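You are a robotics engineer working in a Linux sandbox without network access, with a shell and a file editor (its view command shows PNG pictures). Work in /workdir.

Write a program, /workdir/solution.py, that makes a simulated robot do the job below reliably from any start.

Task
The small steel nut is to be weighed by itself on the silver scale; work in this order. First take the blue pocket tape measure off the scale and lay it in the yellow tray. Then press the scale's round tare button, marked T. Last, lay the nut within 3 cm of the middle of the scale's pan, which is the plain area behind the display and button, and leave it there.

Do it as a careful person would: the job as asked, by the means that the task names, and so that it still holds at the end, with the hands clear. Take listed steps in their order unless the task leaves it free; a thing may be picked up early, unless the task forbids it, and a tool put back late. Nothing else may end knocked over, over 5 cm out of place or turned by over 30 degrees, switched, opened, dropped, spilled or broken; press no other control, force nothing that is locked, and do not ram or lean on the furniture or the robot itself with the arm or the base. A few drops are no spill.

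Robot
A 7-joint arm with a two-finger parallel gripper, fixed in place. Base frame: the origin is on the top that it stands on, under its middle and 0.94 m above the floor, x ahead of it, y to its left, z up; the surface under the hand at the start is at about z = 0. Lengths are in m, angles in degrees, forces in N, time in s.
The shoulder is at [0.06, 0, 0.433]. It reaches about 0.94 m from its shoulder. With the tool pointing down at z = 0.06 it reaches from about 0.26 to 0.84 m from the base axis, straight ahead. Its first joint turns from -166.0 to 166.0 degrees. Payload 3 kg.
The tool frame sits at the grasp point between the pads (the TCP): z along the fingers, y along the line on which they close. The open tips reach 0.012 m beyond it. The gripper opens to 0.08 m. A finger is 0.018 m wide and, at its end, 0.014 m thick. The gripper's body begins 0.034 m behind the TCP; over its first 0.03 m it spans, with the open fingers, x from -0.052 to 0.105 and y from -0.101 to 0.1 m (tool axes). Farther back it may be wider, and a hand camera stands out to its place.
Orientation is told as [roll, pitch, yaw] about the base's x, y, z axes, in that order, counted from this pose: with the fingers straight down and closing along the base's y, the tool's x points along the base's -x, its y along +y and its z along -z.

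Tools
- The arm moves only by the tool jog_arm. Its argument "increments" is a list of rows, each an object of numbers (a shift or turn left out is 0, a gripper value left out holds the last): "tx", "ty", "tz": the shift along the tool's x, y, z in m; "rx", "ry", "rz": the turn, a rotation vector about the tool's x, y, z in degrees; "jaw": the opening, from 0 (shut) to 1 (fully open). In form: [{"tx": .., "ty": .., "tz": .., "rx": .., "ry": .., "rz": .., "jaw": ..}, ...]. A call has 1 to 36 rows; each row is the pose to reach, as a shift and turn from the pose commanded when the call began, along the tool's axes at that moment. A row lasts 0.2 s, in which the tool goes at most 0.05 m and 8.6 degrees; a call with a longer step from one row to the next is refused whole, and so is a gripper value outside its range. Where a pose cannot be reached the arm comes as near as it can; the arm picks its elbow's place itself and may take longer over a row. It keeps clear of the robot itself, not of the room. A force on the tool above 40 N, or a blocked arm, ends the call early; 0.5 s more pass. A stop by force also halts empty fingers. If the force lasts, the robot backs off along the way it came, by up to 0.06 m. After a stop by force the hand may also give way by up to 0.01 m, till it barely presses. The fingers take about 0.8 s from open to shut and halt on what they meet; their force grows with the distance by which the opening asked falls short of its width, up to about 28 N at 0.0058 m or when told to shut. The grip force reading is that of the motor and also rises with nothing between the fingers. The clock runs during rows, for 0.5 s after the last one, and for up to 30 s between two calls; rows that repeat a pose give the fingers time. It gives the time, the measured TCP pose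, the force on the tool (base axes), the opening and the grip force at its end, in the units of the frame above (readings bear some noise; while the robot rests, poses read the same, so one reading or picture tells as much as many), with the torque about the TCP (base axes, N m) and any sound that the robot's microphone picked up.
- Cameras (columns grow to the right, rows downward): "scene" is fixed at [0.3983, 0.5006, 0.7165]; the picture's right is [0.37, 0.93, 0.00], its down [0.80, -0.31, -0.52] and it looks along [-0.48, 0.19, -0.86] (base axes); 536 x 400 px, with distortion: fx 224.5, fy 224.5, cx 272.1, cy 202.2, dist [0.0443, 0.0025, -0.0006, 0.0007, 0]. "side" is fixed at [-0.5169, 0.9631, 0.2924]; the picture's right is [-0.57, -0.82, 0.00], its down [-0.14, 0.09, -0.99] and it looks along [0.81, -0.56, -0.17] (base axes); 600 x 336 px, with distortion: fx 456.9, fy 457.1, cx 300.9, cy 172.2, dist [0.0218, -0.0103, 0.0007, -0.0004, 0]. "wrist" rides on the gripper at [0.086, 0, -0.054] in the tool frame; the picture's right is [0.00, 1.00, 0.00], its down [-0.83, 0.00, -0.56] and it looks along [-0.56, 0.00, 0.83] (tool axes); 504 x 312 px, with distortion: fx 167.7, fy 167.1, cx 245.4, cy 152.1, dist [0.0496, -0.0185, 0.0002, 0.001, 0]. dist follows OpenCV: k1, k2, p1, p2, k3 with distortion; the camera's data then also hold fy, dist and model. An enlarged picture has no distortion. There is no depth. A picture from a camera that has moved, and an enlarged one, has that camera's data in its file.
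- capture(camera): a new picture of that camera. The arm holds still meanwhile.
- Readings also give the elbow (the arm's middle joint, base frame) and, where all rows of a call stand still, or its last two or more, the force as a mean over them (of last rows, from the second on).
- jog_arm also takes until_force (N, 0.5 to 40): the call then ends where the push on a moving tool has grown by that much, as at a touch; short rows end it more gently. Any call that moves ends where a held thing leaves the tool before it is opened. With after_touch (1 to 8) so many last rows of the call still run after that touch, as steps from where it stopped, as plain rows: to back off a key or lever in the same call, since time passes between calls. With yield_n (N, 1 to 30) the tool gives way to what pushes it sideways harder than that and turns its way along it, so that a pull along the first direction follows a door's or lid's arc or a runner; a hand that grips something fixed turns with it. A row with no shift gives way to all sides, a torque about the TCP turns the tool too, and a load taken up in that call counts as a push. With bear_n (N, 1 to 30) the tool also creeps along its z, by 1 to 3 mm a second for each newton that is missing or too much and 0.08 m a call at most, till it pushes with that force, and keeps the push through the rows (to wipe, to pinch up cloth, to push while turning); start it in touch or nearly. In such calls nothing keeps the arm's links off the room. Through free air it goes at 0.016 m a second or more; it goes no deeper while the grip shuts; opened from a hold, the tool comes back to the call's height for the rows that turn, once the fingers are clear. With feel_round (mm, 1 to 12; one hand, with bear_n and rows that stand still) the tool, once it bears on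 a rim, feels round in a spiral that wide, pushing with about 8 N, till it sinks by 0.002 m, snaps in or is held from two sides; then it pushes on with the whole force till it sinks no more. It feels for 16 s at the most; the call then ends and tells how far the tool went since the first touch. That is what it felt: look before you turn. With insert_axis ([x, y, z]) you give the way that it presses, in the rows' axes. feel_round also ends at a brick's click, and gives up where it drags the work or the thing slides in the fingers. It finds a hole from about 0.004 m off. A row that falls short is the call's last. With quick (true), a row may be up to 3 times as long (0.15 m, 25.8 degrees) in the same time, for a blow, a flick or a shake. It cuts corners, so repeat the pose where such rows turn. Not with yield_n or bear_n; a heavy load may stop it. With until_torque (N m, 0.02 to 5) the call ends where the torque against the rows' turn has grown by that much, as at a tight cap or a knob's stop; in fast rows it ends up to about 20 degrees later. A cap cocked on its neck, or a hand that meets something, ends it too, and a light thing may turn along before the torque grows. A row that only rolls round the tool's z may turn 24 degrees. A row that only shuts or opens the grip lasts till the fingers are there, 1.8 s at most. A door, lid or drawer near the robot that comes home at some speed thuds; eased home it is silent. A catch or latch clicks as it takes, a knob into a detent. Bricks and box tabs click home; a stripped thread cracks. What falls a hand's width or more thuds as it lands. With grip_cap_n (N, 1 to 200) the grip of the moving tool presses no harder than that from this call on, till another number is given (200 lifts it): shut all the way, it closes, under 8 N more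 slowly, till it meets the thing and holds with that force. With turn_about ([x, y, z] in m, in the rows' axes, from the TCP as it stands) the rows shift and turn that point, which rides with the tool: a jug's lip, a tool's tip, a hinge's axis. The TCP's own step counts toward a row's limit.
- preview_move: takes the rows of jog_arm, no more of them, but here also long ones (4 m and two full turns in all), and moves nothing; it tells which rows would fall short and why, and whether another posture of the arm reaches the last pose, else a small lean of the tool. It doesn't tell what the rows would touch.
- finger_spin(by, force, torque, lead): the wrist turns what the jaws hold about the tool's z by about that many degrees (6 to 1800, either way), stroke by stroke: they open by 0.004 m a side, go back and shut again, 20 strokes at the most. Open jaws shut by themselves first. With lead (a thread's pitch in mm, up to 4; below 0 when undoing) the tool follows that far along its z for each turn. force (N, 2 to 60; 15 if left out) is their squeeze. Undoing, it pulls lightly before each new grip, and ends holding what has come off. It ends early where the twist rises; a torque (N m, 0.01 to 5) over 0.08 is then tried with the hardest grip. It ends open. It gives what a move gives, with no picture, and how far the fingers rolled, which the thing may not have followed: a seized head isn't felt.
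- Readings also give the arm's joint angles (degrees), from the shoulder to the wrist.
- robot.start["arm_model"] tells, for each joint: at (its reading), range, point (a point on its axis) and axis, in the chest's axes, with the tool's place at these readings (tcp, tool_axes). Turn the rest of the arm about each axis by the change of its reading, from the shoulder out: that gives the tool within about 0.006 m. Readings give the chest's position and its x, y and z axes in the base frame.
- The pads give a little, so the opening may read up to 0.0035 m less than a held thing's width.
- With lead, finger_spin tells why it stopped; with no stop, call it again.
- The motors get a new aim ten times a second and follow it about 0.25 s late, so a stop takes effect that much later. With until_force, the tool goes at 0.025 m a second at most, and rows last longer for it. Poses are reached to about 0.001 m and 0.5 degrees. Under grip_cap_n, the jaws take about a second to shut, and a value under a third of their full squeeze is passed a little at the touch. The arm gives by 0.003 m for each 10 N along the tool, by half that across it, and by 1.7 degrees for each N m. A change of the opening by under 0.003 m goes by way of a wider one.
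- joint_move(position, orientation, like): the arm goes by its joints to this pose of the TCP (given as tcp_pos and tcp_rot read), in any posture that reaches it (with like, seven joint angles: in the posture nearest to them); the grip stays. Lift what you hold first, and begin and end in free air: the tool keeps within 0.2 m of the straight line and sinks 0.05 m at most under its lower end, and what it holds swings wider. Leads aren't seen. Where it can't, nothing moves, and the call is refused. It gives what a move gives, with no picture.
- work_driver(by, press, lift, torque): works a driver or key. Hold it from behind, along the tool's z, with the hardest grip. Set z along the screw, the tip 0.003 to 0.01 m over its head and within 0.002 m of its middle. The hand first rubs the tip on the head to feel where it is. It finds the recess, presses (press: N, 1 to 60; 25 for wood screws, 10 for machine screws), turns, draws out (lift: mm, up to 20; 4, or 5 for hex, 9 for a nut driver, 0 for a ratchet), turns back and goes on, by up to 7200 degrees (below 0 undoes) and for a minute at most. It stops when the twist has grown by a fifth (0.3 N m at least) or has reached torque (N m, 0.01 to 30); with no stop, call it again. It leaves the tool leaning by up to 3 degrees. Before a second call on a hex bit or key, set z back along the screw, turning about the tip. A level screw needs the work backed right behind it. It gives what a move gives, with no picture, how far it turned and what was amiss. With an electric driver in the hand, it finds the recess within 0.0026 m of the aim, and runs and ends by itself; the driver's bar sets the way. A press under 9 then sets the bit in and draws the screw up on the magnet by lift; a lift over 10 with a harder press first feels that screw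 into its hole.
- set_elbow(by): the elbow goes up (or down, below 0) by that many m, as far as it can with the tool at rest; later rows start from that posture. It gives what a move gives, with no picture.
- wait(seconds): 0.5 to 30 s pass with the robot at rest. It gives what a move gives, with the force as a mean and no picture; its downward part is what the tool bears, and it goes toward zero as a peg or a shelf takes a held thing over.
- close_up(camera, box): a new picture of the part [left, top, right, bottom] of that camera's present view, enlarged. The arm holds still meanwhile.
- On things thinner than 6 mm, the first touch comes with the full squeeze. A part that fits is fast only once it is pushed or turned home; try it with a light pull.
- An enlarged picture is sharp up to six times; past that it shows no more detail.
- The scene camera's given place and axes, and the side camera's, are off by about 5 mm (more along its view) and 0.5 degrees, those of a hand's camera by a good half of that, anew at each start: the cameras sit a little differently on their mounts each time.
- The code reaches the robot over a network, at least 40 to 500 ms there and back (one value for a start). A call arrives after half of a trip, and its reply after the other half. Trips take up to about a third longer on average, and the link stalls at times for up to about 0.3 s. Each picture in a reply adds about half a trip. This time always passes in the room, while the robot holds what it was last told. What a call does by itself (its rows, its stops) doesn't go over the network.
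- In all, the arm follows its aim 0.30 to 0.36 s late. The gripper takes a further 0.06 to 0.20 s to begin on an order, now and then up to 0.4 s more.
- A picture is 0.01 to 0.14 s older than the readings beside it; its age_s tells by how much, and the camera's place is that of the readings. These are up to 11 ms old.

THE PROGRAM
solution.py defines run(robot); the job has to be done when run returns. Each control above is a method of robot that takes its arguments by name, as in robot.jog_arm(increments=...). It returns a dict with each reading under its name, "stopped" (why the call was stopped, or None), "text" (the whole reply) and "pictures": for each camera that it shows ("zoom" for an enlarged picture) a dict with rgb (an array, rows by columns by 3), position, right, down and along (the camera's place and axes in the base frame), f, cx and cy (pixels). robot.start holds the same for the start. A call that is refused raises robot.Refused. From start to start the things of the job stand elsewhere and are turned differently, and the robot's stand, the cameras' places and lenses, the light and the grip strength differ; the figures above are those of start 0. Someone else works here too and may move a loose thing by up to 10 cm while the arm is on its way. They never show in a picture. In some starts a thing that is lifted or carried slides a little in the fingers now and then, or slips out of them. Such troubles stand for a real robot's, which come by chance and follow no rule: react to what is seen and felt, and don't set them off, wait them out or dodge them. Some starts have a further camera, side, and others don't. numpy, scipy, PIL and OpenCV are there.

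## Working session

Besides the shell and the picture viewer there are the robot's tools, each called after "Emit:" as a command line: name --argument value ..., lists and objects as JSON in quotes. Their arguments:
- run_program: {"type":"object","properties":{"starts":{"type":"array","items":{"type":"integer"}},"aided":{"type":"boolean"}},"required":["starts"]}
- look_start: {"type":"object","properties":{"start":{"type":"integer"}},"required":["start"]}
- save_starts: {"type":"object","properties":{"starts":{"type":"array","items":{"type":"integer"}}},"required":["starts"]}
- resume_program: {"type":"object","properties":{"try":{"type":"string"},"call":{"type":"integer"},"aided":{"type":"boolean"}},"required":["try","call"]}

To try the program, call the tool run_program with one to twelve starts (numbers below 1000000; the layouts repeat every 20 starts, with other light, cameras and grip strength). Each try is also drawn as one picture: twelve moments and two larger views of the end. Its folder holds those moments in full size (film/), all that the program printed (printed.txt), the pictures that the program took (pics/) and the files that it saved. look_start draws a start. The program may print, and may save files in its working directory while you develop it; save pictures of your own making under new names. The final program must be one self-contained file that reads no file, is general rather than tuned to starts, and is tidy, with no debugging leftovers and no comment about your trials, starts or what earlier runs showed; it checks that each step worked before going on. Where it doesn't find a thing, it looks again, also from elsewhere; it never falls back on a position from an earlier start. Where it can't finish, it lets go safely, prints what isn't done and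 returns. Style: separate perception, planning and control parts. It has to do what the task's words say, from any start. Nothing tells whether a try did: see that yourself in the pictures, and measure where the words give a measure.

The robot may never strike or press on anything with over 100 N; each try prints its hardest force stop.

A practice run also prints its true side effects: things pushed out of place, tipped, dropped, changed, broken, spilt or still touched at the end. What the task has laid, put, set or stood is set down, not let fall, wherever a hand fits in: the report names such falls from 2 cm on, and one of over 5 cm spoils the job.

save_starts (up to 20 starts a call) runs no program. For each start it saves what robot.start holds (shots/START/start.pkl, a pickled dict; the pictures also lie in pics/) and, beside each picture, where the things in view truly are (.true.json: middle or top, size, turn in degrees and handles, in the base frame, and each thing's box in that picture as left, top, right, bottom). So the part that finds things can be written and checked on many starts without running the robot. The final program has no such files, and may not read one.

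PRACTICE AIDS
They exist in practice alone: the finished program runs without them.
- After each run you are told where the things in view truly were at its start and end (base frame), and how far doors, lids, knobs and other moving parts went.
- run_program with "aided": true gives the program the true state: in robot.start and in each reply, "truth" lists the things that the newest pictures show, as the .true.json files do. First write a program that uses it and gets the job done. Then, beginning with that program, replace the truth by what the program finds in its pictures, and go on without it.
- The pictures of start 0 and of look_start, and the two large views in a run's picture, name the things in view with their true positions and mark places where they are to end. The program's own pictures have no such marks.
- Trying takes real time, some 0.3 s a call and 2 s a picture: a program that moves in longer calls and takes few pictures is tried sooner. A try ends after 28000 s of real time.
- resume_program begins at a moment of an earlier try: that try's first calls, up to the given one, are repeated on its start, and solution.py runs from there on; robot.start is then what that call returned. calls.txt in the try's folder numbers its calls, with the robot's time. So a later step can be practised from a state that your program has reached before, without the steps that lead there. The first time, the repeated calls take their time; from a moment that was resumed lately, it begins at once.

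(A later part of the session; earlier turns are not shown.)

```bash
cd /workdir; cat dev/src/a_head.py dev/src/b_perc.py
```

```text
"""Weigh the nut: tape measure into the tray, press tare, nut onto the pan.

Lengths are in m, angles in degrees, forces in N, places in the base frame.
The parts: known shapes, geometry, perception, planning, control, and the job.
"""
from contextlib import suppress
from dataclasses import dataclass, replace
from functools import cached_property
from itertools import chain, product

import cv2
import numpy as np
from scipy.optimize import least_squares
from scipy.spatial.transform import Rotation

# ---------------------------------------------------------------- known shapes

TAPE_SIZE = np.array([0.0655, 0.0655, 0.030])  # the case; lock and hook are on an x face
TAPE_WITH_HOOK = np.array([0.0815, 0.0655])  # the room it needs, whichever x face that is
TAPE_ROUNDING = 0.012
LABEL_RADIUS = 0.0257

TRAY_SIDE, TRAY_INSIDE, TRAY_RIM, TRAY_FLOOR = 0.157, 0.148, 0.035, 0.004

# The scale's frame lies in the middle of its display, x toward the button, y toward the pan.
SCALE_SIZE, SCALE_TOP = np.array([0.17, 0.22]), 0.018
SCALE_MIDDLE = np.array([0.0, 0.087, 0.0])
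PAN_MIDDLE = np.array([0.0, 0.105, 0.0])
DISPLAY_SIZE = np.array([0.060, 0.024])
BUTTON_MIDDLE = np.array([0.055, 0.001, 0.003])
BUTTON_RADIUS = 0.009

NUT_CORNERS, NUT_FLATS, NUT_HEIGHT, NUT_BORE = 0.0185, 0.016, 0.008, 0.0087
NUT_SIZE = np.array([NUT_CORNERS, NUT_FLATS, NUT_HEIGHT])

JAW_SPAN = 0.08
FINGER_TIP, FINGER_WIDTH, FINGER_THICKNESS = 0.012, 0.018, 0.014
SHOULDER, SHOULDER_HEIGHT = np.array([0.06, 0.0]), 0.433
ARM_LENGTH = 0.719  # from the shoulder to the wrist, stretched
WRIST_ASIDE, WRIST_BEHIND = 0.088, 0.207  # from the grasp point
REACH = (0.18, 0.92)  # things are looked for at these distances from the shoulder's axis

UP = np.array([0.0, 0.0, 1.0])
TOOL_DOWN = np.diag([-1.0, 1.0, -1.0])


# -------------------------------------------------------------------- geometry

def turn(axis, angle):
    return Rotation.from_euler(axis, angle, degrees=True).as_matrix()


def wrap(angle, period=360.0):
    return (angle + period / 2) % period - period / 2


def heading(vector):
    return np.degrees(np.arctan2(vector[1], vector[0]))


def azimuth(point):
    return heading(point[:2] - SHOULDER)


def apart(a, b):
    """The level distance between two points."""
    return float(np.hypot(a[0] - b[0], a[1] - b[1]))


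def at_height(point, z):
    return np.array([point[0], point[1], z])


def ring(count, radius=1.0, z=0.0):
    angles = np.arange(count) * 2 * np.pi / count
    return np.c_[radius * np.cos(angles), radius * np.sin(angles), np.full(count, z)]


def rounded_rectangle(size, rounding, z):
    """Points on the corners of a level rectangle."""
    corners = np.array(list(product((-1, 1), (-1, 1), (0,)))) * [size[0] / 2 - rounding, size[1] / 2 - rounding, 0]
    return (corners[:, None] + ring(16, rounding, z)).reshape(-1, 3)


def rounded_box(size, rounding):
    """Points on the corners of a box about its middle."""
    layers = []
    for side, slope in product((-1, 1), np.radians([0, 22, 45, 68, 90])):
        inset = rounding * (1 - np.cos(slope))
        z = side * (size[2] / 2 - rounding * (1 - np.sin(slope)))
        layers.append(rounded_rectangle(size[:2] - 2 * inset, rounding - inset, z))
    return np.vstack(layers)


@dataclass
class Pose:
    position: np.ndarray
    axes: np.ndarray

    @classmethod
    def level(cls, position, yaw):
        return cls(np.array(position, float), turn("z", yaw))

    @property
    def yaw(self):
        return heading(self.axes[:, 0])

    @property
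    def tilt(self):
        return np.degrees(np.arccos(min(1.0, abs(self.axes[2, 2]))))

    def to_base(self, points):
        return self.position + np.asarray(points) @ self.axes.T

    def to_local(self, points):
        return (np.asarray(points) - self.position) @ self.axes

    def shifted(self, shift):
        return Pose(self.position + shift, self.axes)

    def at_height(self, z):
        return Pose(at_height(self.position, z), self.axes)


@dataclass
class Block:
    """Something that stands on the bench: a level box."""
    pose: Pose
    half: np.ndarray
    top: float

    def beside(self, points):
        """The level distance of points from the block, below zero over it."""
        excess = np.abs(self.pose.to_local(points)[..., :2]) - self.half
        return np.linalg.norm(np.maximum(excess, 0), axis=-1) + np.minimum(excess.max(-1), 0)

    def clearance(self, points):
        return float(np.maximum(self.beside(points), 3 * (points[:, 2] - self.top)).min())

# ------------------------------------------------------------------ perception

DIRECTIONS = ring(48)[:, :2]
TAPE_CASE = rounded_box(TAPE_SIZE, TAPE_ROUNDING)
TAPE_AND_MIRROR_IMAGE = np.vstack([TAPE_CASE, TAPE_CASE - UP * TAPE_SIZE[2]])  # as on the shiny pan
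TAPE_UPPER_HALF = np.maximum(TAPE_CASE, [-1, 0, -1])  # of one that stands on edge, y up
TAPE_LABEL = ring(48, LABEL_RADIUS, TAPE_SIZE[2] / 2)
LABEL_WEIGHT = 3  # its edge is sharp, while shade blurs that of the case
TRAY_SHELL = np.vstack([rounded_rectangle([TRAY_SIDE] * 2, 0.012, TRAY_RIM),
                        rounded_rectangle([TRAY_INSIDE] * 2, 0.012, 0.002)])
DISPLAY_CORNERS = rounded_rectangle(DISPLAY_SIZE, 0.001, 0.0)


class View:
    """One picture and the camera that took it."""

    def __init__(self, picture, correction=0.0):
        self.rgb = np.asarray(picture["rgb"], np.float32)
        self.size = np.array(self.rgb.shape[1::-1])
        self.origin = np.array(picture["position"], float) + correction
        self.axes = np.array([picture["right"], picture["down"], picture["along"]], float)
        self.focal = np.array([picture["f"], picture.get("fy") or picture["f"]], float)
        self.centre = np.array([picture["cx"], picture["cy"]], float)
        dist = picture.get("dist")
        self.dist = np.zeros(5) if dist is None else np.array(dist, float)

    def depth(self, points):
        return (np.asarray(points) - self.origin) @ self.axes[2]

    def pixels_for(self, length, point):
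        """How many pixels a length spans at a point."""
        return length * self.focal[1] / max(self.depth(point), 0.01)

    def project(self, points):
        """Points in space -> points on the ideal image plane."""
        local = (np.asarray(points) - self.origin) @ self.axes.T
        return local[..., :2] / np.maximum(local[..., 2:], 1e-6)

    def to_pixels(self, points):
        x, y = np.moveaxis(np.clip(self.project(points), -9, 9), -1, 0)
        k1, k2, p1, p2, k3 = self.dist
        r2 = np.minimum(x * x + y * y, 4.0)
        gain = 1 + k1 * r2 + k2 * r2 ** 2 + k3 * r2 ** 3
        bent = np.stack([x * gain + 2 * p1 * x * y + p2 * (r2 + 2 * x * x),
                         y * gain + 2 * p2 * x * y + p1 * (r2 + 2 * y * y)], -1)
        return bent * self.focal + self.centre

    def from_pixels(self, pixels):
        """Pixels -> points on the ideal image plane."""
        bent = ((np.asarray(pixels, float) - self.centre) / self.focal).reshape(-1, 1, 2)
        return cv2.undistortPointsIter(bent, np.eye(3), self.dist, None, None, (3, 30, 1e-9)).reshape(-1, 2)

    def on_plane(self, ideal, z):
        """Where the ray through an ideal image point meets a height; far off if it never does."""
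        ray = np.r_[ideal, 1.0] @ self.axes
        return self.origin + ray * (z - self.origin[2]) / min(ray[2], -1e-6)

    def shows(self, points):
        pixels = self.to_pixels(points)
        return (self.depth(points) > 0) & np.all((pixels >= 1) & (pixels <= self.size - 2), -1)

    def sample(self, layer, points):
        """A layer's values where a two-dimensional array of points appears."""
        pixels = self.to_pixels(points).astype(np.float32)
        return cv2.remap(layer, pixels[..., 0], pixels[..., 1], cv2.INTER_LINEAR, borderMode=cv2.BORDER_REPLICATE)

    @cached_property
    def light(self):
        return np.log(cv2.GaussianBlur(self.rgb.mean(-1), (0, 0), 0.6) + 15)

    @cached_property
    def chroma(self):
        """log(R/G) and log(B/G), with the picture's colour cast taken out."""
        logs = np.log(cv2.GaussianBlur(self.rgb, (0, 0), 0.7) + 10)
        chroma = logs[..., [0, 2]] - logs[..., [1]]
        grey = (np.abs(chroma).max(-1) < 0.25) & (self.rgb.min(-1) > 50) & (self.rgb.max(-1) < 250)
        cast = np.median(chroma[grey], 0) if grey.mean() > 0.05 else 0.0
        return np.moveaxis(chroma - cast, -1, 0)

    @cached_property
    def tape_blue(self):
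        red, blue = self.chroma
        return (red < -0.28) & (blue > 0.14) & (blue < np.minimum(-1.1 * red, 0.64))

    @cached_property
    def tray_yellow(self):
        red, blue = self.chroma
        return (blue < -0.5) & (red > 0.03) & (red < -0.42 * blue)

    @cached_property
    def display_green(self):
        red, blue = (cv2.GaussianBlur(layer, (0, 0), 1.0) for layer in self.chroma)
        return (red + blue < -0.085) & (red > -0.25) & (blue > -0.25) & (np.maximum(red, blue) < -0.015)


class Outline:
    """The convex outline of a patch of pixels."""

    def __init__(self, view, pixels):
        self.view = view
        self.hull = cv2.convexHull(pixels.astype(np.int32))[:, 0]
        ideal = view.from_pixels(self.hull)
        extents = ideal @ DIRECTIONS.T
        self.extent = extents.max(0)
        self.middle = 2 * self.extent @ DIRECTIONS / len(DIRECTIONS)
        on_border = np.any((self.hull < 2) | (self.hull > view.size - 3), 1)
        self.cut = on_border[extents.argmax(0)]

    def filled(self):
        return cv2.fillConvexPoly(np.zeros(self.view.size[::-1], np.uint8), self.hull, 1) > 0

    def misfit(self, least, most=None):
        """By how many mm the outline stands out beyond that of a model's points, in each direction.

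        Given a second, larger model, anything between the two fits.
        """
        low, high = ((self.view.project(points) @ DIRECTIONS.T).max(0)
                     for points in (least, least if most is None else most))
        misfit = (self.extent - np.clip(self.extent, low, high)) * self.view.depth(least.mean(0)) * 1000
        return np.where(self.cut, np.maximum(misfit, 0), misfit)


def patches(mask, bridge=0, least=12):
    """The pixels of each connected patch of a mask, largest first; gaps up to bridge are crossed."""
    joined = cv2.dilate(mask.astype(np.uint8), np.ones((bridge + 1, bridge + 1), np.uint8))
    count, labels = cv2.connectedComponents(joined)
    areas = np.bincount(labels[mask], minlength=count)
    return [np.argwhere(mask & (labels == label))[:, ::-1]
            for label in np.argsort(-areas)[:25] if areas[label] >= least]


def opened(mask, width):
    kernel = cv2.getStructuringElement(cv2.MORPH_ELLIPSE, (int(width) | 1,) * 2)
    return cv2.morphologyEx(mask.astype(np.uint8), cv2.MORPH_OPEN, kernel) > 0


def round_part(mask):
    """The pixels of the widest part of a mask, without its narrower offshoots."""
    def distance_inside(area):
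        return cv2.distanceTransform(area.astype(np.uint8), cv2.DIST_L2, cv2.DIST_MASK_PRECISE)

    width = distance_inside(mask)
    radius = 0.75 * width.max()
    _, cores = cv2.connectedComponents((width >= radius).astype(np.uint8))
    off_core = cores != cores.flat[width.argmax()]
    return np.argwhere(mask & (distance_inside(off_core) <= radius))[:, ::-1]


def within_reach(point):
    return REACH[0] < apart(point, SHOULDER) < REACH[1]


def fit_pose(parts, guesses, freedoms=3):
    """Fit outlines to their models, from the best of several guesses; returns the pose and the misfit in mm.

    The freedoms are, in this order: x, y, yaw, z and two leans. An outline that is too small,
    as that of a partly hidden thing is, counts for less than one that is too large.
    """
    def pose_of(values, guess):
        x, y, yaw, z, *lean = np.r_[values - 1.0, np.zeros(6 - freedoms)]
        axes = Rotation.from_rotvec([*lean, 0], degrees=True).as_matrix() @ turn("z", yaw) @ guess.axes
        return Pose(guess.position + np.array([x, y, z]) / 1000, axes)

    def misfits(pose):
        return np.concatenate([outline.misfit(*map(pose.to_base, models)) for outline, *models in parts])

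    def costs(values, guess):
        misfit = misfits(pose_of(values, guess))
        return np.where(misfit > 0, misfit, -np.log1p(np.abs(misfit)))

    fits = [(least_squares(costs, np.ones(freedoms), args=(guess,), loss="soft_l1", max_nfev=50), guess)
            for guess in guesses]
    best, guess = min(fits, key=lambda fit: fit[0].cost)
    pose = pose_of(best.x, guess)
    return pose, float(np.abs(misfits(pose)).mean())


def turned(place, *yaws):
    return [Pose.level(place, yaw) for yaw in yaws]


def grid(pose, half, step):
    """A two-dimensional array of points in a pose's plane; rows go along y, columns along x."""
    xs, ys = (np.arange(-round(extent / step), round(extent / step) + 1) * step for extent in half)
    return pose.to_base(np.stack([*np.meshgrid(xs, ys), np.zeros((len(ys), len(xs)))], -1))


def dark_discs(view, pose, half, step, inner, outer):
    """Middles of discs that are darker at radius inner than at outer all round: (point, contrast), best first."""
    points = grid(pose, half, step)
    light = view.sample(view.light, points)

    def moved(offset):
        shift = np.float32([[1, 0, -offset[0] / step], [0, 1, -offset[1] / step]])
        return cv2.warpAffine(light, shift, light.shape[::-1], borderMode=cv2.BORDER_REPLICATE)

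    steps = np.sort([moved(outer * way) - moved(inner * way) for way in ring(12)], 0)
    contrast = np.where(view.shows(points), steps[1:6].mean(0), 0)
    window = np.ones((2 * round(outer / step) + 1,) * 2, np.uint8)
    peaks = np.argwhere((contrast == cv2.dilate(contrast, window)) & (contrast > 0.03))
    return sorted(((points[row, col], float(contrast[row, col])) for row, col in peaks), key=lambda peak: -peak[1])


def settled(view, pose, size, floors):
    """A box's pose moved along the line of sight of its top face till it rests on the highest floor there."""
    top = pose.to_base(UP * size / 2)
    foot = pose.to_base(-np.sign(pose.axes[2].round(3)) * size / 2)

    def shift_onto(height):
        return view.on_plane(view.project(top), height + top[2] - foot[2]) - top

    under = [floor.top for floor in floors if floor.beside(foot + shift_onto(floor.top)) < -0.003]
    return pose.shifted(shift_onto(max(under, default=0.0)))


def rough_tapes(view):
    """Places that may be the tape measure's, best first: light blue and of its size."""
    found = []
    for pixels in patches(view.tape_blue, bridge=3):
        outline = Outline(view, pixels)
        place = view.on_plane(outline.middle, SCALE_TOP + TAPE_SIZE[2] / 2)
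        if within_reach(place) and outline.cut.mean() < 0.4:
            pose, misfit = fit_pose([(outline, TAPE_CASE)], turned(place, 0, 45))
            if misfit < 12:
                found.append((misfit, pose.position))
    return [place for _, place in sorted(found, key=lambda entry: entry[0])]


def case_outlines(view, near):
    """Outlines that may be the tape measure's; its label may cut corners off, so ever wider gaps are bridged."""
    blue = opened(view.tape_blue, view.pixels_for(0.001, near))
    return [Outline(view, pixels) for bridge in (0.003, 0.015, 0.035)
            for pixels in patches(blue, round(view.pixels_for(bridge, near)), least=200)[:2]]


def fit_with_label(view, case, near):
    """The pose that fits the case's outline and the round label within it, and the misfit in mm."""
    pixels = round_part(case.filled() & ~view.tape_blue)
    if len(pixels) < view.pixels_for(LABEL_RADIUS, near) ** 2 / 2:
        return None, np.inf
    label = Outline(view, pixels)
    top = view.on_plane(label.middle, near[2] + TAPE_SIZE[2] / 2)
    parts = [(case, TAPE_CASE, TAPE_AND_MIRROR_IMAGE)] + LABEL_WEIGHT * [(label, TAPE_LABEL)]
    return fit_pose(parts, turned(top - UP * TAPE_SIZE[2] / 2, 0, 45), freedoms=6)


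def labelled_tape(view, near):
    """The pose of a tape measure that shows its label, as far off as its size tells; or None."""
    pose, misfit = None, np.inf
    for case in case_outlines(view, near):
        if misfit > 0.7:
            pose, misfit = min((pose, misfit), fit_with_label(view, case, near), key=lambda fit: fit[1])
    return along_lettering(view, pose) if misfit < 1.5 else None


def measure_tape(view, near, floors):
    """The pose of the tape measure's case, x along its plain sides; None if it is not there."""
    if pose := labelled_tape(view, near):
        resting = settled(view, Pose.level(pose.position, pose.yaw) if pose.tilt < 7 else pose, TAPE_SIZE, floors)
        aloft = pose.position[2] - resting.position[2]
        if abs(aloft) < TRAY_RIM + 0.008:
            return resting if aloft < 0.008 else pose
    cases = case_outlines(view, near)
    return overturned_tape(view, cases[0], floors) if cases else None


def overturned_tape(view, case, floors):
    """The pose of a tape measure that lies on its label or stands on edge, from its outline alone; or None.

    Light from the tray takes the blue out of the lower part of one that stands.
    """
    def fit(axes, yaws, seen):
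        place = view.on_plane(case.middle, TAPE_SIZE[2])
        guesses = [settled(view, Pose(place, turn("z", yaw) @ axes), TAPE_SIZE, floors) for yaw in yaws]
        return fit_pose([(case, seen, TAPE_CASE)], guesses)

    fits = fit(np.eye(3), (0, 45), TAPE_CASE), fit(turn("x", 90), (0, 45, 90, 135), TAPE_UPPER_HALF)
    pose, misfit = min(fits, key=lambda entry: entry[1])
    return pose if misfit < 1.0 and case.cut.mean() < 0.3 else None


def along_lettering(view, tape):
    """The tape's pose turned by a quarter if need be, so that x runs along the lettering on its label."""
    light = view.sample(view.light, grid(tape.shifted(tape.axes[:, 2] * TAPE_SIZE[2] / 2), (0.016, 0.016), 0.0005))
    ink = np.argwhere(light < np.median(light) - 0.2)
    if len(ink) > 20 and ink[:, 0].std() > ink[:, 1].std():
        return Pose(tape.position, tape.axes @ turn("z", 90))
    return tape


def measure_sag(view, expected):
    """How much lower than expected the held tape measure looks, by the near half of its outline; None if unseen."""
    for pixels in patches(opened(view.tape_blue, 7), bridge=3, least=1500)[:1]:
        case = Outline(view, pixels)
        case.cut |= DIRECTIONS[:, 1] > 0.01
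        pose, misfit = fit_pose([(case, TAPE_CASE)], [expected], freedoms=4)
        if misfit < 1.5:
            return expected.position[2] - pose.position[2]
    return None


def measure_tray(view, expected=None):
    """The pose of the tray's foot; None unless two of its corners are seen, or one where it is expected."""
    for pixels in patches(opened(view.tray_yellow, 3), bridge=5, least=80)[:5]:
        outline = Outline(view, pixels)
        rim = np.float32([view.on_plane(ideal, TRAY_RIM)[:2] for ideal in view.from_pixels(outline.hull)])
        middle, size, yaw = cv2.minAreaRect(rim)
        if not within_reach(middle) or cv2.contourArea(rim) < 0.3 * TRAY_SIDE ** 2:
            continue
        box, slack = Pose.level([*middle, 0], yaw), (TRAY_SIDE - np.array(size)) / 2
        guesses = [Pose.level(box.to_base([*(slack * corner), 0]), yaw) for corner in product((-1, 1), repeat=2)]
        pose, _ = fit_pose([(outline, TRAY_SHELL)], guesses + turned(box.position, yaw + 30, yaw + 60))
        misfit = outline.misfit(pose.to_base(TRAY_SHELL))
        needed = 0.2 if expected and apart(pose.position, expected.position) < 0.025 else 0.4
        if misfit.max() < 10 and np.mean((np.abs(misfit) < 4) & ~outline.cut) > needed:
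            return pose
    return None


def measure_scale(view):
    """The scale's pose, from its pale green display and the dark button beside it; None if they are not seen.

    Glare may bleach one end of the display, so it is the button that fixes the place along it.
    """
    found = []
    for pixels in patches(opened(view.display_green, 3), bridge=3, least=40)[:8]:
        outline = Outline(view, pixels)
        place = view.on_plane(outline.middle, SCALE_TOP)
        if not within_reach(place):
            continue
        display, misfit = fit_pose([(outline, DISPLAY_CORNERS)], turned(place, 0, 60, 120))
        if misfit > 11:
            continue
        for yaw in (display.yaw, display.yaw + 180):
            expected = Pose.level(Pose.level(place, yaw).to_base(BUTTON_MIDDLE), yaw)
            discs = dark_discs(view, expected, (0.032, 0.02), 0.0004, 0.8 * BUTTON_RADIUS, 1.25 * BUTTON_RADIUS)
            for button, contrast in discs[:1]:
                axes = turn("z", heading(button - display.position) - heading(BUTTON_MIDDLE))
                scale = Pose(button - axes @ BUTTON_MIDDLE, axes)
                if contrast > 0.15 and outline.misfit(scale.to_base(DISPLAY_CORNERS)).max() < 5:
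                    found.append((contrast, scale))
    return max(found, key=lambda entry: entry[0])[1] if found else None


def display_glyphs(view, scale):
    """How many signs the display shows: two for "0 g", three or more for the weight of a thing here."""
    light = view.sample(view.light, grid(scale, DISPLAY_SIZE / 2 - 0.0025, 0.00025))
    paper, darkest = np.percentile(light, [70, 1])
    return len(patches(light < (paper + darkest) / 2, least=100))


def nut_likeness(view, hole):
    """How much brighter a colourless ring of the nut's size is than both its bore and the shade round it."""
    points = hole + np.array([0.0015, 0.003, 0.0063, 0.0105])[:, None, None] * ring(24)
    tint = np.abs(np.median([view.sample(layer, points) for layer in view.chroma], -1)).max(0)
    if tint[2] > 0.13 or tint.max() > 0.25 or not view.shows(points).all():
        return 0.0
    *bore, face, shade = view.sample(view.light, points)
    return min(np.percentile(face, 15) - np.percentile(bore, 75), 2.5 * np.median(face - shade))


def rough_nuts(view, around):
    """Places that may be the nut's, best first."""
    discs = dark_discs(view, Pose.level(at_height(around, NUT_HEIGHT), 0), (0.4, 0.4), 0.001, 0.002, 0.0063)
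    scored = [(nut_likeness(view, hole), hole) for hole, _ in discs[:200] if within_reach(hole)]
    return [hole - UP * NUT_HEIGHT / 2 for likeness, hole in sorted(scored, key=lambda entry: -entry[0])
            if likeness > 0.17]


def hexagon_turn(view, top):
    """The yaw of a corner of the hexagon round a point, from the directions of its edges."""
    points = grid(Pose.level(top, 0), (NUT_FLATS, NUT_FLATS), 0.0002)
    down, right = np.gradient(cv2.GaussianBlur(view.sample(view.light, points), (0, 0), 1.0))
    slope, offset = right + 1j * down, (points - top)[..., :2] @ [1, 1j]
    facing_out = np.abs(np.cos(np.angle(slope) - np.angle(offset))) > 0.7
    weight = np.abs(slope) ** 2 * facing_out * (np.abs(offset) > 0.47 * NUT_FLATS) * (np.abs(offset) < 0.75 * NUT_FLATS)
    return np.angle((weight * np.exp(6j * np.angle(slope))).sum(), deg=True) / 6 + 30


def measure_nut(view, near, floors):
    """The pose of the nut's middle, x toward a corner, if it lies near that point; else None."""
    top = Pose.level(near + UP * NUT_HEIGHT / 2, 0)
    for hole, _ in dark_discs(view, top, (0.03, 0.03), 0.0002, 0.42 * NUT_BORE, 0.6 * NUT_BORE)[:3]:
        if nut_likeness(view, hole) > 0.28:
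            return settled(view, Pose.level(at_height(hole, near[2]), hexagon_turn(view, hole)), NUT_SIZE, floors)
    return None


def edge_directions(light):
    """At edges the cosine and sine of twice their direction, whichever side is brighter; near zero elsewhere."""
    down, right = np.gradient(cv2.GaussianBlur(light, (0, 0), 1.0))
    slope = right + 1j * down
    doubled = slope ** 2 / (np.abs(slope) ** 2 + 0.01 ** 2)
    return np.dstack([doubled.real, doubled.imag]).astype(np.float32)


def polygon_match(edges, corners, half):
    """How well edges run along a polygon, for each shift of it; its corners are within half of the origin."""
    model = np.zeros((2 * half + 1, 2 * half + 1, 2), np.float32)
    for a, b in zip(corners, np.roll(corners, 1, 0)):
        doubled = 2 * np.radians(heading(b - a) + 90)
        cv2.line(model, *(tuple(map(round, end + half)) for end in (a, b)), (np.cos(doubled), np.sin(doubled)))
    return cv2.matchTemplate(edges, model, cv2.TM_CCORR) / (model ** 2).sum()


def nut_facets(sight):
    """The corners of the face, the bore and the flats that show along a line of sight, in the nut's frame."""
    near = -np.copysign(NUT_HEIGHT / 2, sight[2])
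    front, back = ring(6, NUT_CORNERS / 2, near), ring(6, NUT_CORNERS / 2, -near)
    flats = [np.array([front[k - 1], front[k], back[k], back[k - 1]]) for k in range(6)]
    return [front, ring(12, NUT_BORE / 2, near), *(flat for flat in flats if flat.mean(0) @ sight < 0)]


def on_controls(view, points, scale):
    """Whether points appear on the scale's display or button, parts of which look like a nut on edge."""
    rays = points - view.origin
    hits = scale.to_local(view.origin + rays * (SCALE_TOP + 0.001 - view.origin[2]) / rays[..., 2:])[..., :2]
    return (np.all(np.abs(hits) < DISPLAY_SIZE / 2 + 0.002, -1)
            | (np.linalg.norm(hits - BUTTON_MIDDLE[:2], axis=-1) < BUTTON_RADIUS + 0.002))


def measure_standing_nut(view, near, floors, scale):
    """The pose of a nut that stands on edge near a point, y up, if all its facets show; else None.

    Fainter edges will do where it is right at that point.
    """
    step, half = 0.0004, 28
    sight = (near - view.origin) / np.linalg.norm(near - view.origin)
    screen = Pose(near, Rotation.align_vectors([sight], [UP])[0].as_matrix())
    points = grid(screen, (0.04, 0.04), step)
    edges = edge_directions(view.sample(view.light, points))
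    edges[on_controls(view, points, scale) | ~view.shows(points)] = 0
    fits = []
    for yaw in range(0, 180, 6):
        nut = Pose(near, turn("z", yaw) @ turn("x", 90))
        weakest = np.min([polygon_match(edges, screen.to_local(nut.to_base(facet))[:, :2] / step, half)
                          for facet in nut_facets(sight @ nut.axes)], 0)
        _, match, _, (col, row) = cv2.minMaxLoc(weakest)
        fits.append((match, Pose(points[row + half, col + half], nut.axes)))
    match, nut = max(fits, key=lambda fit: fit[0])
    needed = 0.28 if apart(nut.position, near) < 0.006 else 0.35
    return settled(view, nut, NUT_SIZE, floors) if match > needed else None


def mount_error(hands, views, tapes, floor):
    """The shift of the hand camera, in the tool frame, with which looks from several sides show the tape measure
    at one place and lying on its floor; also the largest disagreement that is left. The hands point straight down."""
    labels = [tape.to_base(UP * TAPE_SIZE / 2) for tape in tapes]
    height = np.mean(labels, 0)[2]
    lhs = np.vstack([np.c_[-pose.axes[:2, :2], np.eye(2)] for pose in hands])
    rhs = np.concatenate([view.on_plane(view.project(label), height)[:2] for view, label in zip(views, labels)])
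    solution = np.linalg.lstsq(lhs, rhs, rcond=None)[0]
    return at_height(solution, height - floor - TAPE_SIZE[2]), float(np.abs(lhs @ solution - rhs).max())


def stands(nut):
    return nut.tilt > 45


def is_propped(tape):
    return 10 < tape.tilt < 80


def lies_in(tape, tray):
    """Whether the tape measure is wholly within the tray's walls and down on its floor, not propped up."""
    case = tray.to_local(tape.to_base(TAPE_CASE))
    inside = np.abs(case[:, :2]).max() < TRAY_INSIDE / 2 + 0.005 and case[:, 2].min() < TRAY_FLOOR + 0.008
    return inside and not is_propped(tape)
```

```bash
cd /workdir; cat dev/src/c_plan.py dev/src/d_ctrl.py
```

```text
# -------------------------------------------------------------------- planning

WRIST_MIDDLE, WRIST_PLAY = 45.0, 150.0  # the hand's yaw, counted from its azimuth, stays within middle ± play
EASY_REACH = 0.77  # up to here the hand can point straight down
LEANS = (0, 8, 16, 24, 32, 40)  # leaning the fingers outward reaches farther
SLIGHT_LEAN = 10  # up to this the hand can turn freely, and fits into the tray
TIPPING = 34  # a standing nut that is tipped this far comes to lie flat
TRAVEL_HEIGHT, LOOKOUT_HEIGHT = 0.125, 0.36
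TAPE_RELEASE_GAP, NUT_GAP = 0.076, 0.034


def hand(position, yaw, lean=0.0):
    """A pose with the fingers down; they and the hand camera look along the yaw, and lean that way."""
    return Pose(np.array(position, float), turn("z", yaw) @ turn("y", -lean) @ TOOL_DOWN)


def wrist_turn(pose):
    """How far from the middle of its range the wrist is turned in this pose."""
    return wrap(pose.yaw + 180 - azimuth(pose.position) - WRIST_MIDDLE)


def hand_yaw(pose):
    """The hand's yaw, counted so that going from one yaw to another stays within the wrist's range."""
    return azimuth(pose.position) + WRIST_MIDDLE + wrist_turn(pose)


def hand_lean(pose):
    return -np.degrees(np.arcsin(pose.axes[2, 0]))


def slack(pose):
    """How much farther the arm could stretch in this pose."""
    x, y, z = pose.to_local([*SHOULDER, SHOULDER_HEIGHT])
    return ARM_LENGTH - np.hypot(np.hypot(x, y) - WRIST_ASIDE, z + WRIST_BEHIND)


def outward(point):
    return turn("z", azimuth(point))[:, 0]


def at_radius(point, low, high):
    """The point moved toward or away from the shoulder, if need be, to a distance within these bounds."""
    radius = apart(point, SHOULDER)
    return point + outward(point) * (np.clip(radius, low, high) - radius)


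def drawn_in(pose):
    """The nearest upright pose within easy reach."""
    return hand(at_radius(pose.position, 0, EASY_REACH), hand_yaw(pose))


def straight_path(start, end, step, turn_step=8.0):
    """Hand poses from after start up to end, at most step and turn_step apart."""
    yaws = np.array([hand_yaw(start), hand_yaw(end)])
    leans = np.array([Rotation.from_matrix(turn("z", -yaw) @ pose.axes @ TOOL_DOWN).as_rotvec(degrees=True)
                      for yaw, pose in zip(yaws, (start, end))])
    swing = np.hypot(yaws[1] - yaws[0], np.linalg.norm(leans[1] - leans[0]))
    count = int(np.ceil(max(np.linalg.norm(end.position - start.position) / step, swing / turn_step, 1)))
    path = []
    for share in np.arange(1, count + 1) / count:
        mix = np.array([1 - share, share])
        lean = Rotation.from_rotvec(mix @ leans, degrees=True).as_matrix()
        path.append(Pose(mix @ [start.position, end.position], turn("z", mix @ yaws) @ lean @ TOOL_DOWN))
    return path


def path_through(start, waypoints, step, turn_step=8.0):
    legs = zip([start, *waypoints], waypoints)
    return [pose for a, b in legs for pose in straight_path(a, b, step, turn_step)]


def route(start, end, height=TRAVEL_HEIGHT):
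    """Waypoints for the empty hand: up, across and down; straight there if it is a small correction.

    A leaning hand is drawn in and set upright for the way across, so that it can turn.
    """
    if apart(start.position, end.position) < 0.03 and abs(hand_yaw(start) - hand_yaw(end)) < 10:
        return [end]
    height = max(height, start.position[2], end.position[2])
    first, last = start.at_height(height), end.at_height(height)
    return [first, *(drawn_in(pose) for pose in (first, last) if abs(hand_lean(pose)) > SLIGHT_LEAN), last, end]


def overhead(point, yaw):
    """A pose at a point from which to look down; if it is far, leaning out with the camera up, or else short of it."""
    poses = [hand(point, yaw, lean) for lean in leans_for(point, yaw) if lean <= 0]
    return next((pose for pose in poses if slack(pose) > 0.015), drawn_in(hand(point, yaw)))


def lookout(place, swing=0.0, gaze=0.0):
    """A high pose near the robot from which the hand camera overlooks a place."""
    stand = at_radius(at_height(place, LOOKOUT_HEIGHT) - 0.2 * outward(place), 0.36, 0.5)
    stand[:2] = SHOULDER + turn("z", swing)[:2, :2] @ (stand[:2] - SHOULDER)
    return hand(stand, azimuth(stand) + gaze)


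def scale_block(scale):
    return Block(Pose(scale.to_base(SCALE_MIDDLE), scale.axes), SCALE_SIZE / 2, SCALE_TOP)


def button_block(scale):
    """The space round the tare button, which the fingers keep out of unless they are to press it."""
    return Block(Pose(scale.to_base(BUTTON_MIDDLE), scale.axes), np.full(2, BUTTON_RADIUS), SCALE_TOP + 0.006)


def tray_floor(tray):
    return Block(tray, np.full(2, TRAY_INSIDE / 2), TRAY_FLOOR)


def tray_walls(tray):
    sides = [Pose.level(tray.position, tray.yaw + quarter) for quarter in (0, 90, 180, 270)]
    half = np.array([(TRAY_SIDE - TRAY_INSIDE) / 4, TRAY_SIDE / 2])
    return [Block(side.shifted(side.axes[:, 0] * (TRAY_SIDE + TRAY_INSIDE) / 4), half, TRAY_RIM) for side in sides]


def tape_block(tape):
    return Block(Pose.level(tape.position, tape.yaw), TAPE_WITH_HOOK / 2, tape.to_base(TAPE_CASE)[:, 2].max())


def finger_points(gap):
    """Points on both fingers, which thicken toward the hand, in the tool frame."""
    points = []
    for z, x, side, share in product((FINGER_TIP, 0.0, -0.015, -0.03), (-0.5, 0, 0.5), (-1, 1), (0, 0.33, 0.67, 1)):
        thickness = FINGER_THICKNESS + 0.3 * (FINGER_TIP - z)
        points.append([x * FINGER_WIDTH, side * (gap / 2 + share * thickness), z])
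    return np.array(points)


PALM_POINTS = np.array([*product(np.linspace(-0.052, 0.04, 5), np.linspace(-0.1, 0.1, 11), [-0.034]),
                        *product(np.linspace(0.05, 0.105, 5), np.linspace(-0.03, 0.03, 5), [-0.034])])


def hand_clearance(pose, gap, blocks, floor):
    """The hand's distance from blocks and from the floor it works on, which only the fingers may near."""
    palm, fingers = pose.to_base(PALM_POINTS), pose.to_base(finger_points(gap))
    return min([palm[:, 2].min() - floor]
               + [block.clearance(np.vstack([palm, fingers])) for block in blocks if block.top > floor + 0.005])


def on_tip(point, yaw, lean):
    """The hand's pose with the lowest part of its fingertips at a point."""
    pose = hand(point, yaw, lean)
    return pose.shifted(-pose.axes @ [np.sign(lean) * FINGER_WIDTH / 4, 0, FINGER_TIP])


def leans_for(point, yaw):
    """The leans worth trying: none nearby, and outward ones far from the shoulder."""
    if apart(point, SHOULDER) < EASY_REACH - 0.02:
        return [0]
    return [lean * np.sign(np.cos(np.radians(yaw - azimuth(point)))) for lean in LEANS]


def ranked(options):
    """The poses of (pose, clearance, cost) options that the arm and wrist allow, roomy and cheap ones first."""
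    scored = [(cost + 1000 * max(0.0, 0.006 - room), pose) for pose, room, cost in options
              if room > -0.001 and slack(pose) > 0.003 and abs(wrist_turn(pose)) < WRIST_PLAY]
    return [pose for _, pose in sorted(scored, key=lambda entry: entry[0])]


def untried_first(poses, tried):
    """The poses, with those last that are like ones tried in vain."""
    def alike(a, b):
        return apart(a.position, b.position) < 0.015 and abs(wrap(a.yaw - b.yaw, 180)) < 20

    return sorted(poses, key=lambda pose: sum(alike(pose, other) for other in tried))


def tape_grasps(tape, floor, blocks):
    """Hand poses that take the tape measure: by its two plain sides if possible, by its faces if it stands."""
    if tape.tilt < 55:
        facing, quarters, rises = tape.yaw, (0, 90, 180, 270), (0.003, 0.01)
    else:
        facing, quarters, rises = heading(tape.axes[:, 2]) + 90, (0, 180), (0.024,)
    options = []
    for quarter, shift, rise in product(quarters, (0, -0.008, 0.008, -0.016, 0.016), rises):
        yaw = facing + quarter
        point = tape.position + turn("z", yaw) @ [shift, 0, rise]
        for lean in leans_for(point, yaw):
            pose = hand(point, yaw, lean)
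            cost = (3 * (quarter % 180 > 0) + abs(wrap(yaw - azimuth(point))) / 180
                    + 6000 * shift ** 2 + 100 * rise + abs(lean) / 8)
            options.append((pose, hand_clearance(pose, JAW_SPAN, blocks, floor), cost))
    return ranked(options)


def push_off_prop(tape, blocks):
    """Where the shut fingers begin and end the push that slides the tape measure off what props it up."""
    downhill = turn("z", heading(tape.axes[:, 2] * tape.axes[2, 2]))[:, 0]
    ends = [tape.position - far * downhill for far in (0.07, 0.012)]
    height = highest_between(*ends, blocks) + 0.007
    return [on_tip(at_height(end, height), azimuth(end), 0) for end in ends]


def nut_grasps(nut, floor, blocks):
    """Hand poses that take the nut, the fingertips on what it lies on: by two flats, or else along a wall.

    One that stands is taken by two corners if there is room, or else by its faces.
    """
    facing, period, spacing = (nut.yaw + 90, 180, 90) if stands(nut) else (nut.yaw, 60, 60)
    yaws = [facing + part for part in range(0, 360, spacing)]
    yaws += [block.pose.yaw + quarter for block in blocks if 0 < block.beside(nut.position) < 0.03
             for quarter in range(0, 360, 90)]
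    options = []
    for yaw, shift in product(yaws, (0, -0.003, 0.003, -0.006, 0.006)):
        point = at_height(nut.position, floor) + turn("z", yaw) @ [shift, 0, 0]
        for lean in leans_for(point, yaw):
            pose = on_tip(point, yaw, lean)
            cost = (abs(wrap(yaw - facing, period)) / 10 + abs(wrap(yaw - azimuth(point))) / 90
                    + 400 * abs(shift) + abs(lean) / 8)
            options.append((pose, hand_clearance(pose, NUT_GAP, blocks, floor), cost))
    return ranked(options)


def button_touches(scale):
    """Hand poses in which the shut fingertips just touch the tare button."""
    button, yaw = scale.to_base(BUTTON_MIDDLE), azimuth(scale.position)
    poses = [on_tip(button, yaw, lean) for lean in leans_for(button, yaw)]
    return ranked((pose, hand_clearance(pose, 0.0, [], SCALE_TOP), hand_lean(pose)) for pose in poses)


@dataclass
class Hold:
    """A thing in the fingers: the hand's pose and the thing's at one moment, and its lowest point then."""
    name: str
    hand: Pose
    thing: Pose
    bottom: float

    def placing(self, foot, swing):
        """The hand's pose, turned by swing, that sets the thing's bottom down with its middle over foot."""
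        spin = turn("z", swing)
        offset = self.hand.position - at_height(self.thing.position, self.bottom)
        return Pose(foot + spin @ offset, spin @ self.hand.axes)

    def carried(self, pose):
        """The thing's pose when the hand is at this one."""
        axes = pose.axes @ self.hand.axes.T @ self.thing.axes
        return Pose(pose.to_base(self.hand.to_local(self.thing.position)), axes)

    def height_for(self, bottom):
        """The hand's height when the thing's lowest point is at this one."""
        return self.hand.position[2] + bottom - self.bottom

    def sagged(self, depth):
        return replace(self, thing=self.thing.shifted(-depth * UP), bottom=self.bottom - depth)


def tipped(hold):
    """A hold on a standing nut with the hand leaned back, its camera up, so far that the nut is laid down."""
    pose = hand(hold.hand.position, hand_yaw(hold.hand), hand_lean(hold.hand) - TIPPING)
    return Hold(hold.name, pose, hold.carried(pose), pose.to_base(finger_points(NUT_CORNERS))[:, 2].min())


def tape_placings(hold, tray, present):
    """Hand poses that set the held tape measure on the tray's floor, clear of the walls."""
    walls = tray_walls(tray)
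    outline = rounded_rectangle(TAPE_WITH_HOOK, 0.005, 0.0)
    away = heading(outward(tray.position))
    shifts = [np.zeros(3)] + [turn("z", away + side)[:, 0] * far for far in (0.014, 0.026) for side in (0, -40, 40)]
    options = []
    for shift, swing in product(shifts, range(-180, 180, 20)):
        pose = hold.placing(at_height(tray.position, TRAY_FLOOR) + shift, present.yaw - hold.hand.yaw + swing)
        case = hold.carried(pose).to_base(outline)
        room = min(hand_clearance(pose, TAPE_RELEASE_GAP, walls, TRAY_FLOOR), *(wall.clearance(case) for wall in walls))
        if room > 0.004:
            options.append((pose, room, abs(hand_yaw(pose) - hand_yaw(present)) / 100 + 60 * np.linalg.norm(shift)))
    return ranked(options)


def drawn_clear(hold, blocks):
    """The hand's pose with the held nut drawn out from under the edge of any block beside it."""
    def merit(shift):
        rooms = [block.beside(hold.thing.position + shift) for block in blocks if block.top > hold.bottom + 0.005]
        return min([NUT_CORNERS, *rooms]) - 0.1 * np.linalg.norm(shift)

    return hold.hand.shifted(max([np.zeros(3), *ring(16, 0.006), *ring(16, 0.012)], key=merit) + 0.001 * UP)


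def nut_placings(hold, scale):
    """Hand poses that set the held nut on the middle of the pan, or a little short of it if that is far off.

    One that stands is tipped if possible; the hand leans sideways for that, so that its wrist stays bent.
    """
    middle, lean = scale.to_base(PAN_MIDDLE), hand_lean(hold.hand)
    swing = azimuth(middle) - hand_yaw(hold.hand)
    feet = [middle - outward(middle) * short for short in (0, 0.006, 0.012)]
    plain = [hold.placing(foot, swing + side) for foot in feet for side in ((180, 0) if lean < -3 else (0,))]
    if stands(hold.thing) and lean > -10:
        return [tipped(hold).placing(foot, swing + 120) for foot in feet] + plain
    return plain


def carry_route(start, end, height):
    """Waypoints at one height to above the end; any turning is over by half way, and before any leaning."""
    halfway = hand(at_height((start.position + end.position) / 2, height), hand_yaw(end),
                   min(hand_lean(start), hand_lean(end), key=abs))
    turning = [halfway] if abs(hand_yaw(start) - hand_yaw(end)) > 30 else []
    return [start.at_height(height), *turning, end.at_height(height)]


def short_of_tray(path, tray):
    """The poses of a path at which the held tape measure is still clear of the tray's walls."""
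    return [pose for pose in path if tray_floor(tray).beside(pose.position) > TAPE_SIZE[0]]


def highest_between(start, end, blocks):
    """The top of the highest block that the fingers pass on a straight way."""
    way = np.linspace(start, end, 30)
    return max([block.top for block in blocks if block.beside(way).min() < 0.04], default=0.0)


# --------------------------------------------------------------------- control

# Joint angles that lead the forearm out from behind the robot's mast, ending with the hand ahead.
ROUND_THE_MAST = [[48, -50, 65, 116, 39, 78, 78], [89, -54, 45, 119, 33, 108, 75], [102, -54, 29, 104, 33, 120, 38],
                  [108, -58, 7, 95, 29, 123, 6], [94, -56, -5, 97, 17, 107, -16], [78, -32, -3, 110, 9, 82, -16],
                  [60, -5, 0, 125, 0, 60, 10]]


class Mishap(Exception):
    """An attempt went wrong; another one may work."""


class GiveUp(Exception):
    """The job cannot be finished."""


class Arm:
    """Moves the hand through poses given in the base frame, and keeps its latest readings."""

    def __init__(self, robot):
        self.robot = robot
        self.note(robot.start)

    def note(self, reply):
        axes = Rotation.from_euler("xyz", reply["tcp_rot"], degrees=True).as_matrix() @ TOOL_DOWN
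        self.pose = Pose(np.array(reply["tcp_pos"], float), axes)
        self.gap = reply["finger_gap"]
        self.joints = reply["joint angles"]
        self.stopped = reply["stopped"]

    def rows(self, path):
        rows, spin = [], np.zeros(3)
        for pose in path:
            short = Rotation.from_matrix(self.pose.axes.T @ pose.axes).as_rotvec(degrees=True)
            long = short * (1 - 360 / max(np.linalg.norm(short), 1e-6))
            spin = min(short, long, key=lambda way: np.linalg.norm(way - spin))
            values = map(float, np.r_[self.pose.to_local(pose.position), spin])
            rows.append(dict(zip(("tx", "ty", "tz", "rx", "ry", "rz"), values)))
        return rows

    def can_pass(self, waypoints):
        """Whether the arm reaches all along this way, and a little beyond its end."""
        end = waypoints[-1]
        beyond = end.shifted(0.004 * (outward(end.position) - UP))
        rows = self.rows(path_through(self.pose, [*waypoints, beyond], step=0.2, turn_step=45))
        return "fall short" not in self.robot.preview_move(increments=rows)["text"]

    def is_at(self, pose):
        off = Rotation.from_matrix(self.pose.axes.T @ pose.axes).magnitude()
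        return np.linalg.norm(self.pose.position - pose.position) < 0.01 and np.degrees(off) < 3

    def follow(self, path, **guard):
        """Go along a path; returns False if the robot stopped on the way."""
        most = 34 if abs(hand_yaw(path[-1]) - hand_yaw(self.pose)) < 160 else 20
        for first in range(0, len(path), most):
            rows = self.rows(path[first:first + most])
            if first and not self.is_at(path[first - 1]):
                self.stopped = "cut short"
                return False
            self.note(self.robot.jog_arm(increments=rows + rows[-1:] * 2, **guard))
            if self.stopped:
                return False
        return True

    def move(self, waypoints, step=0.04, tolerance=0.012):
        """Go through free air, and make sure of having arrived."""
        if not self.follow(path_through(self.pose, waypoints, step)):
            raise Mishap(f"a move was {self.stopped}")
        if np.linalg.norm(self.pose.position - waypoints[-1].position) > tolerance:
            raise Mishap("the arm did not get where it was sent")

    def rise(self, height):
        if self.pose.position[2] < height - 0.002:
            self.follow(straight_path(self.pose, self.pose.at_height(height), 0.02))

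    def lower(self, target, beyond, force):
        """Go down to a pose and up to beyond past it, slowly near it; returns whether something was touched."""
        near = target.shifted(0.006 * UP)
        path = straight_path(self.pose, near, 0.0025) + straight_path(near, target.shifted(-beyond * UP), 0.001)
        return not self.follow(path, until_force=force)

    def ease_off(self):
        """Rise from a touch by very little, till the reading shows that the hand has come free."""
        touched_at = self.pose.position[2]
        for _ in range(3):
            if self.pose.position[2] < touched_at + 0.0005:
                self.move([self.pose.shifted(0.001 * UP)])

    def press(self, force):
        """Bear down with a force for two seconds; returns whether a click was heard."""
        reply = self.robot.jog_arm(increments=[{"tz": 0.0}] * 10, bear_n=force)
        self.note(reply)
        return "click" in str(reply.get("heard"))

    def set_gap(self, gap):
        self.note(self.robot.jog_arm(increments=[{"jaw": min(1.0, gap / JAW_SPAN)}]))

    def pose_at(self, joints):
        """The hand's pose at these joint angles."""
        model = self.robot.start["arm_model"]
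        moved = Pose(np.zeros(3), np.eye(3))
        for point, axis, at, angle in zip(model["point"], model["axis"], model["at"], joints):
            spin = Rotation.from_rotvec(np.array(axis) * (angle - at), degrees=True).as_matrix()
            moved = Pose(moved.to_base(point - spin @ point), moved.axes @ spin)
        return Pose(moved.to_base(model["tcp"]) + self.robot.start["chest position"],
                    moved.axes @ np.transpose(model["tool_axes"]))

    def swing(self, pose, joints):
        """Go by the joints to a pose, in the posture nearest to these angles; returns whether that was possible."""
        angles = Rotation.from_matrix(pose.axes @ TOOL_DOWN).as_euler("xyz", degrees=True)
        try:
            self.note(self.robot.joint_move(position=pose.position.tolist(), orientation=angles.tolist(),
                                            like=[float(angle) for angle in joints]))
        except self.robot.Refused:
            return False
        return not self.stopped

    def unfold(self, pose):
        """Go to a high pose with the elbow up and the wrist near its middle, from whatever posture."""
        facing = azimuth(pose.position)
        upright = [facing, 0, 0, 120, 0, 60, facing - hand_yaw(pose)]
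        self.rise(pose.position[2])
        if self.swing(pose, upright):
            return
        leaning_back = self.joints[1] < -25
        for joints in ROUND_THE_MAST if leaning_back else ROUND_THE_MAST[-1:]:
            self.swing(self.pose_at(joints), joints)
        if not self.swing(pose, upright):
            raise GiveUp("the arm finds no way into a working posture")


class Cameras:
    """Takes pictures; those of the hand camera are corrected by the error of its mount."""

    def __init__(self, robot, arm):
        self.robot, self.arm = robot, arm
        self.first_pose = arm.pose
        self.mount_error = np.zeros(3)

    def view_of(self, camera, reply):
        correction = self.arm.pose.axes @ self.mount_error if camera == "wrist" else 0.0
        return View(next(iter(reply["pictures"].values())), correction)

    def look(self, camera):
        return self.view_of(camera, self.robot.capture(camera=camera))

    def look_closely(self, camera, point, span):
        """An enlarged picture that shows at least span round a point."""
        whole = View(self.robot.start["pictures"][camera])
        if camera == "wrist":
            point = self.first_pose.to_base(self.arm.pose.to_local(point))
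        share = max(whole.pixels_for(span, point) / whole.size[1], 1 / 6)
        if share > 0.9:
            return self.look(camera)
        half = whole.size * share / 2
        middle = np.clip(whole.to_pixels(point), half, whole.size - half)
        box = [int(round(edge)) for edge in np.r_[middle - half, middle + half]]
        return self.view_of(camera, self.robot.close_up(camera=camera, box=box))
```

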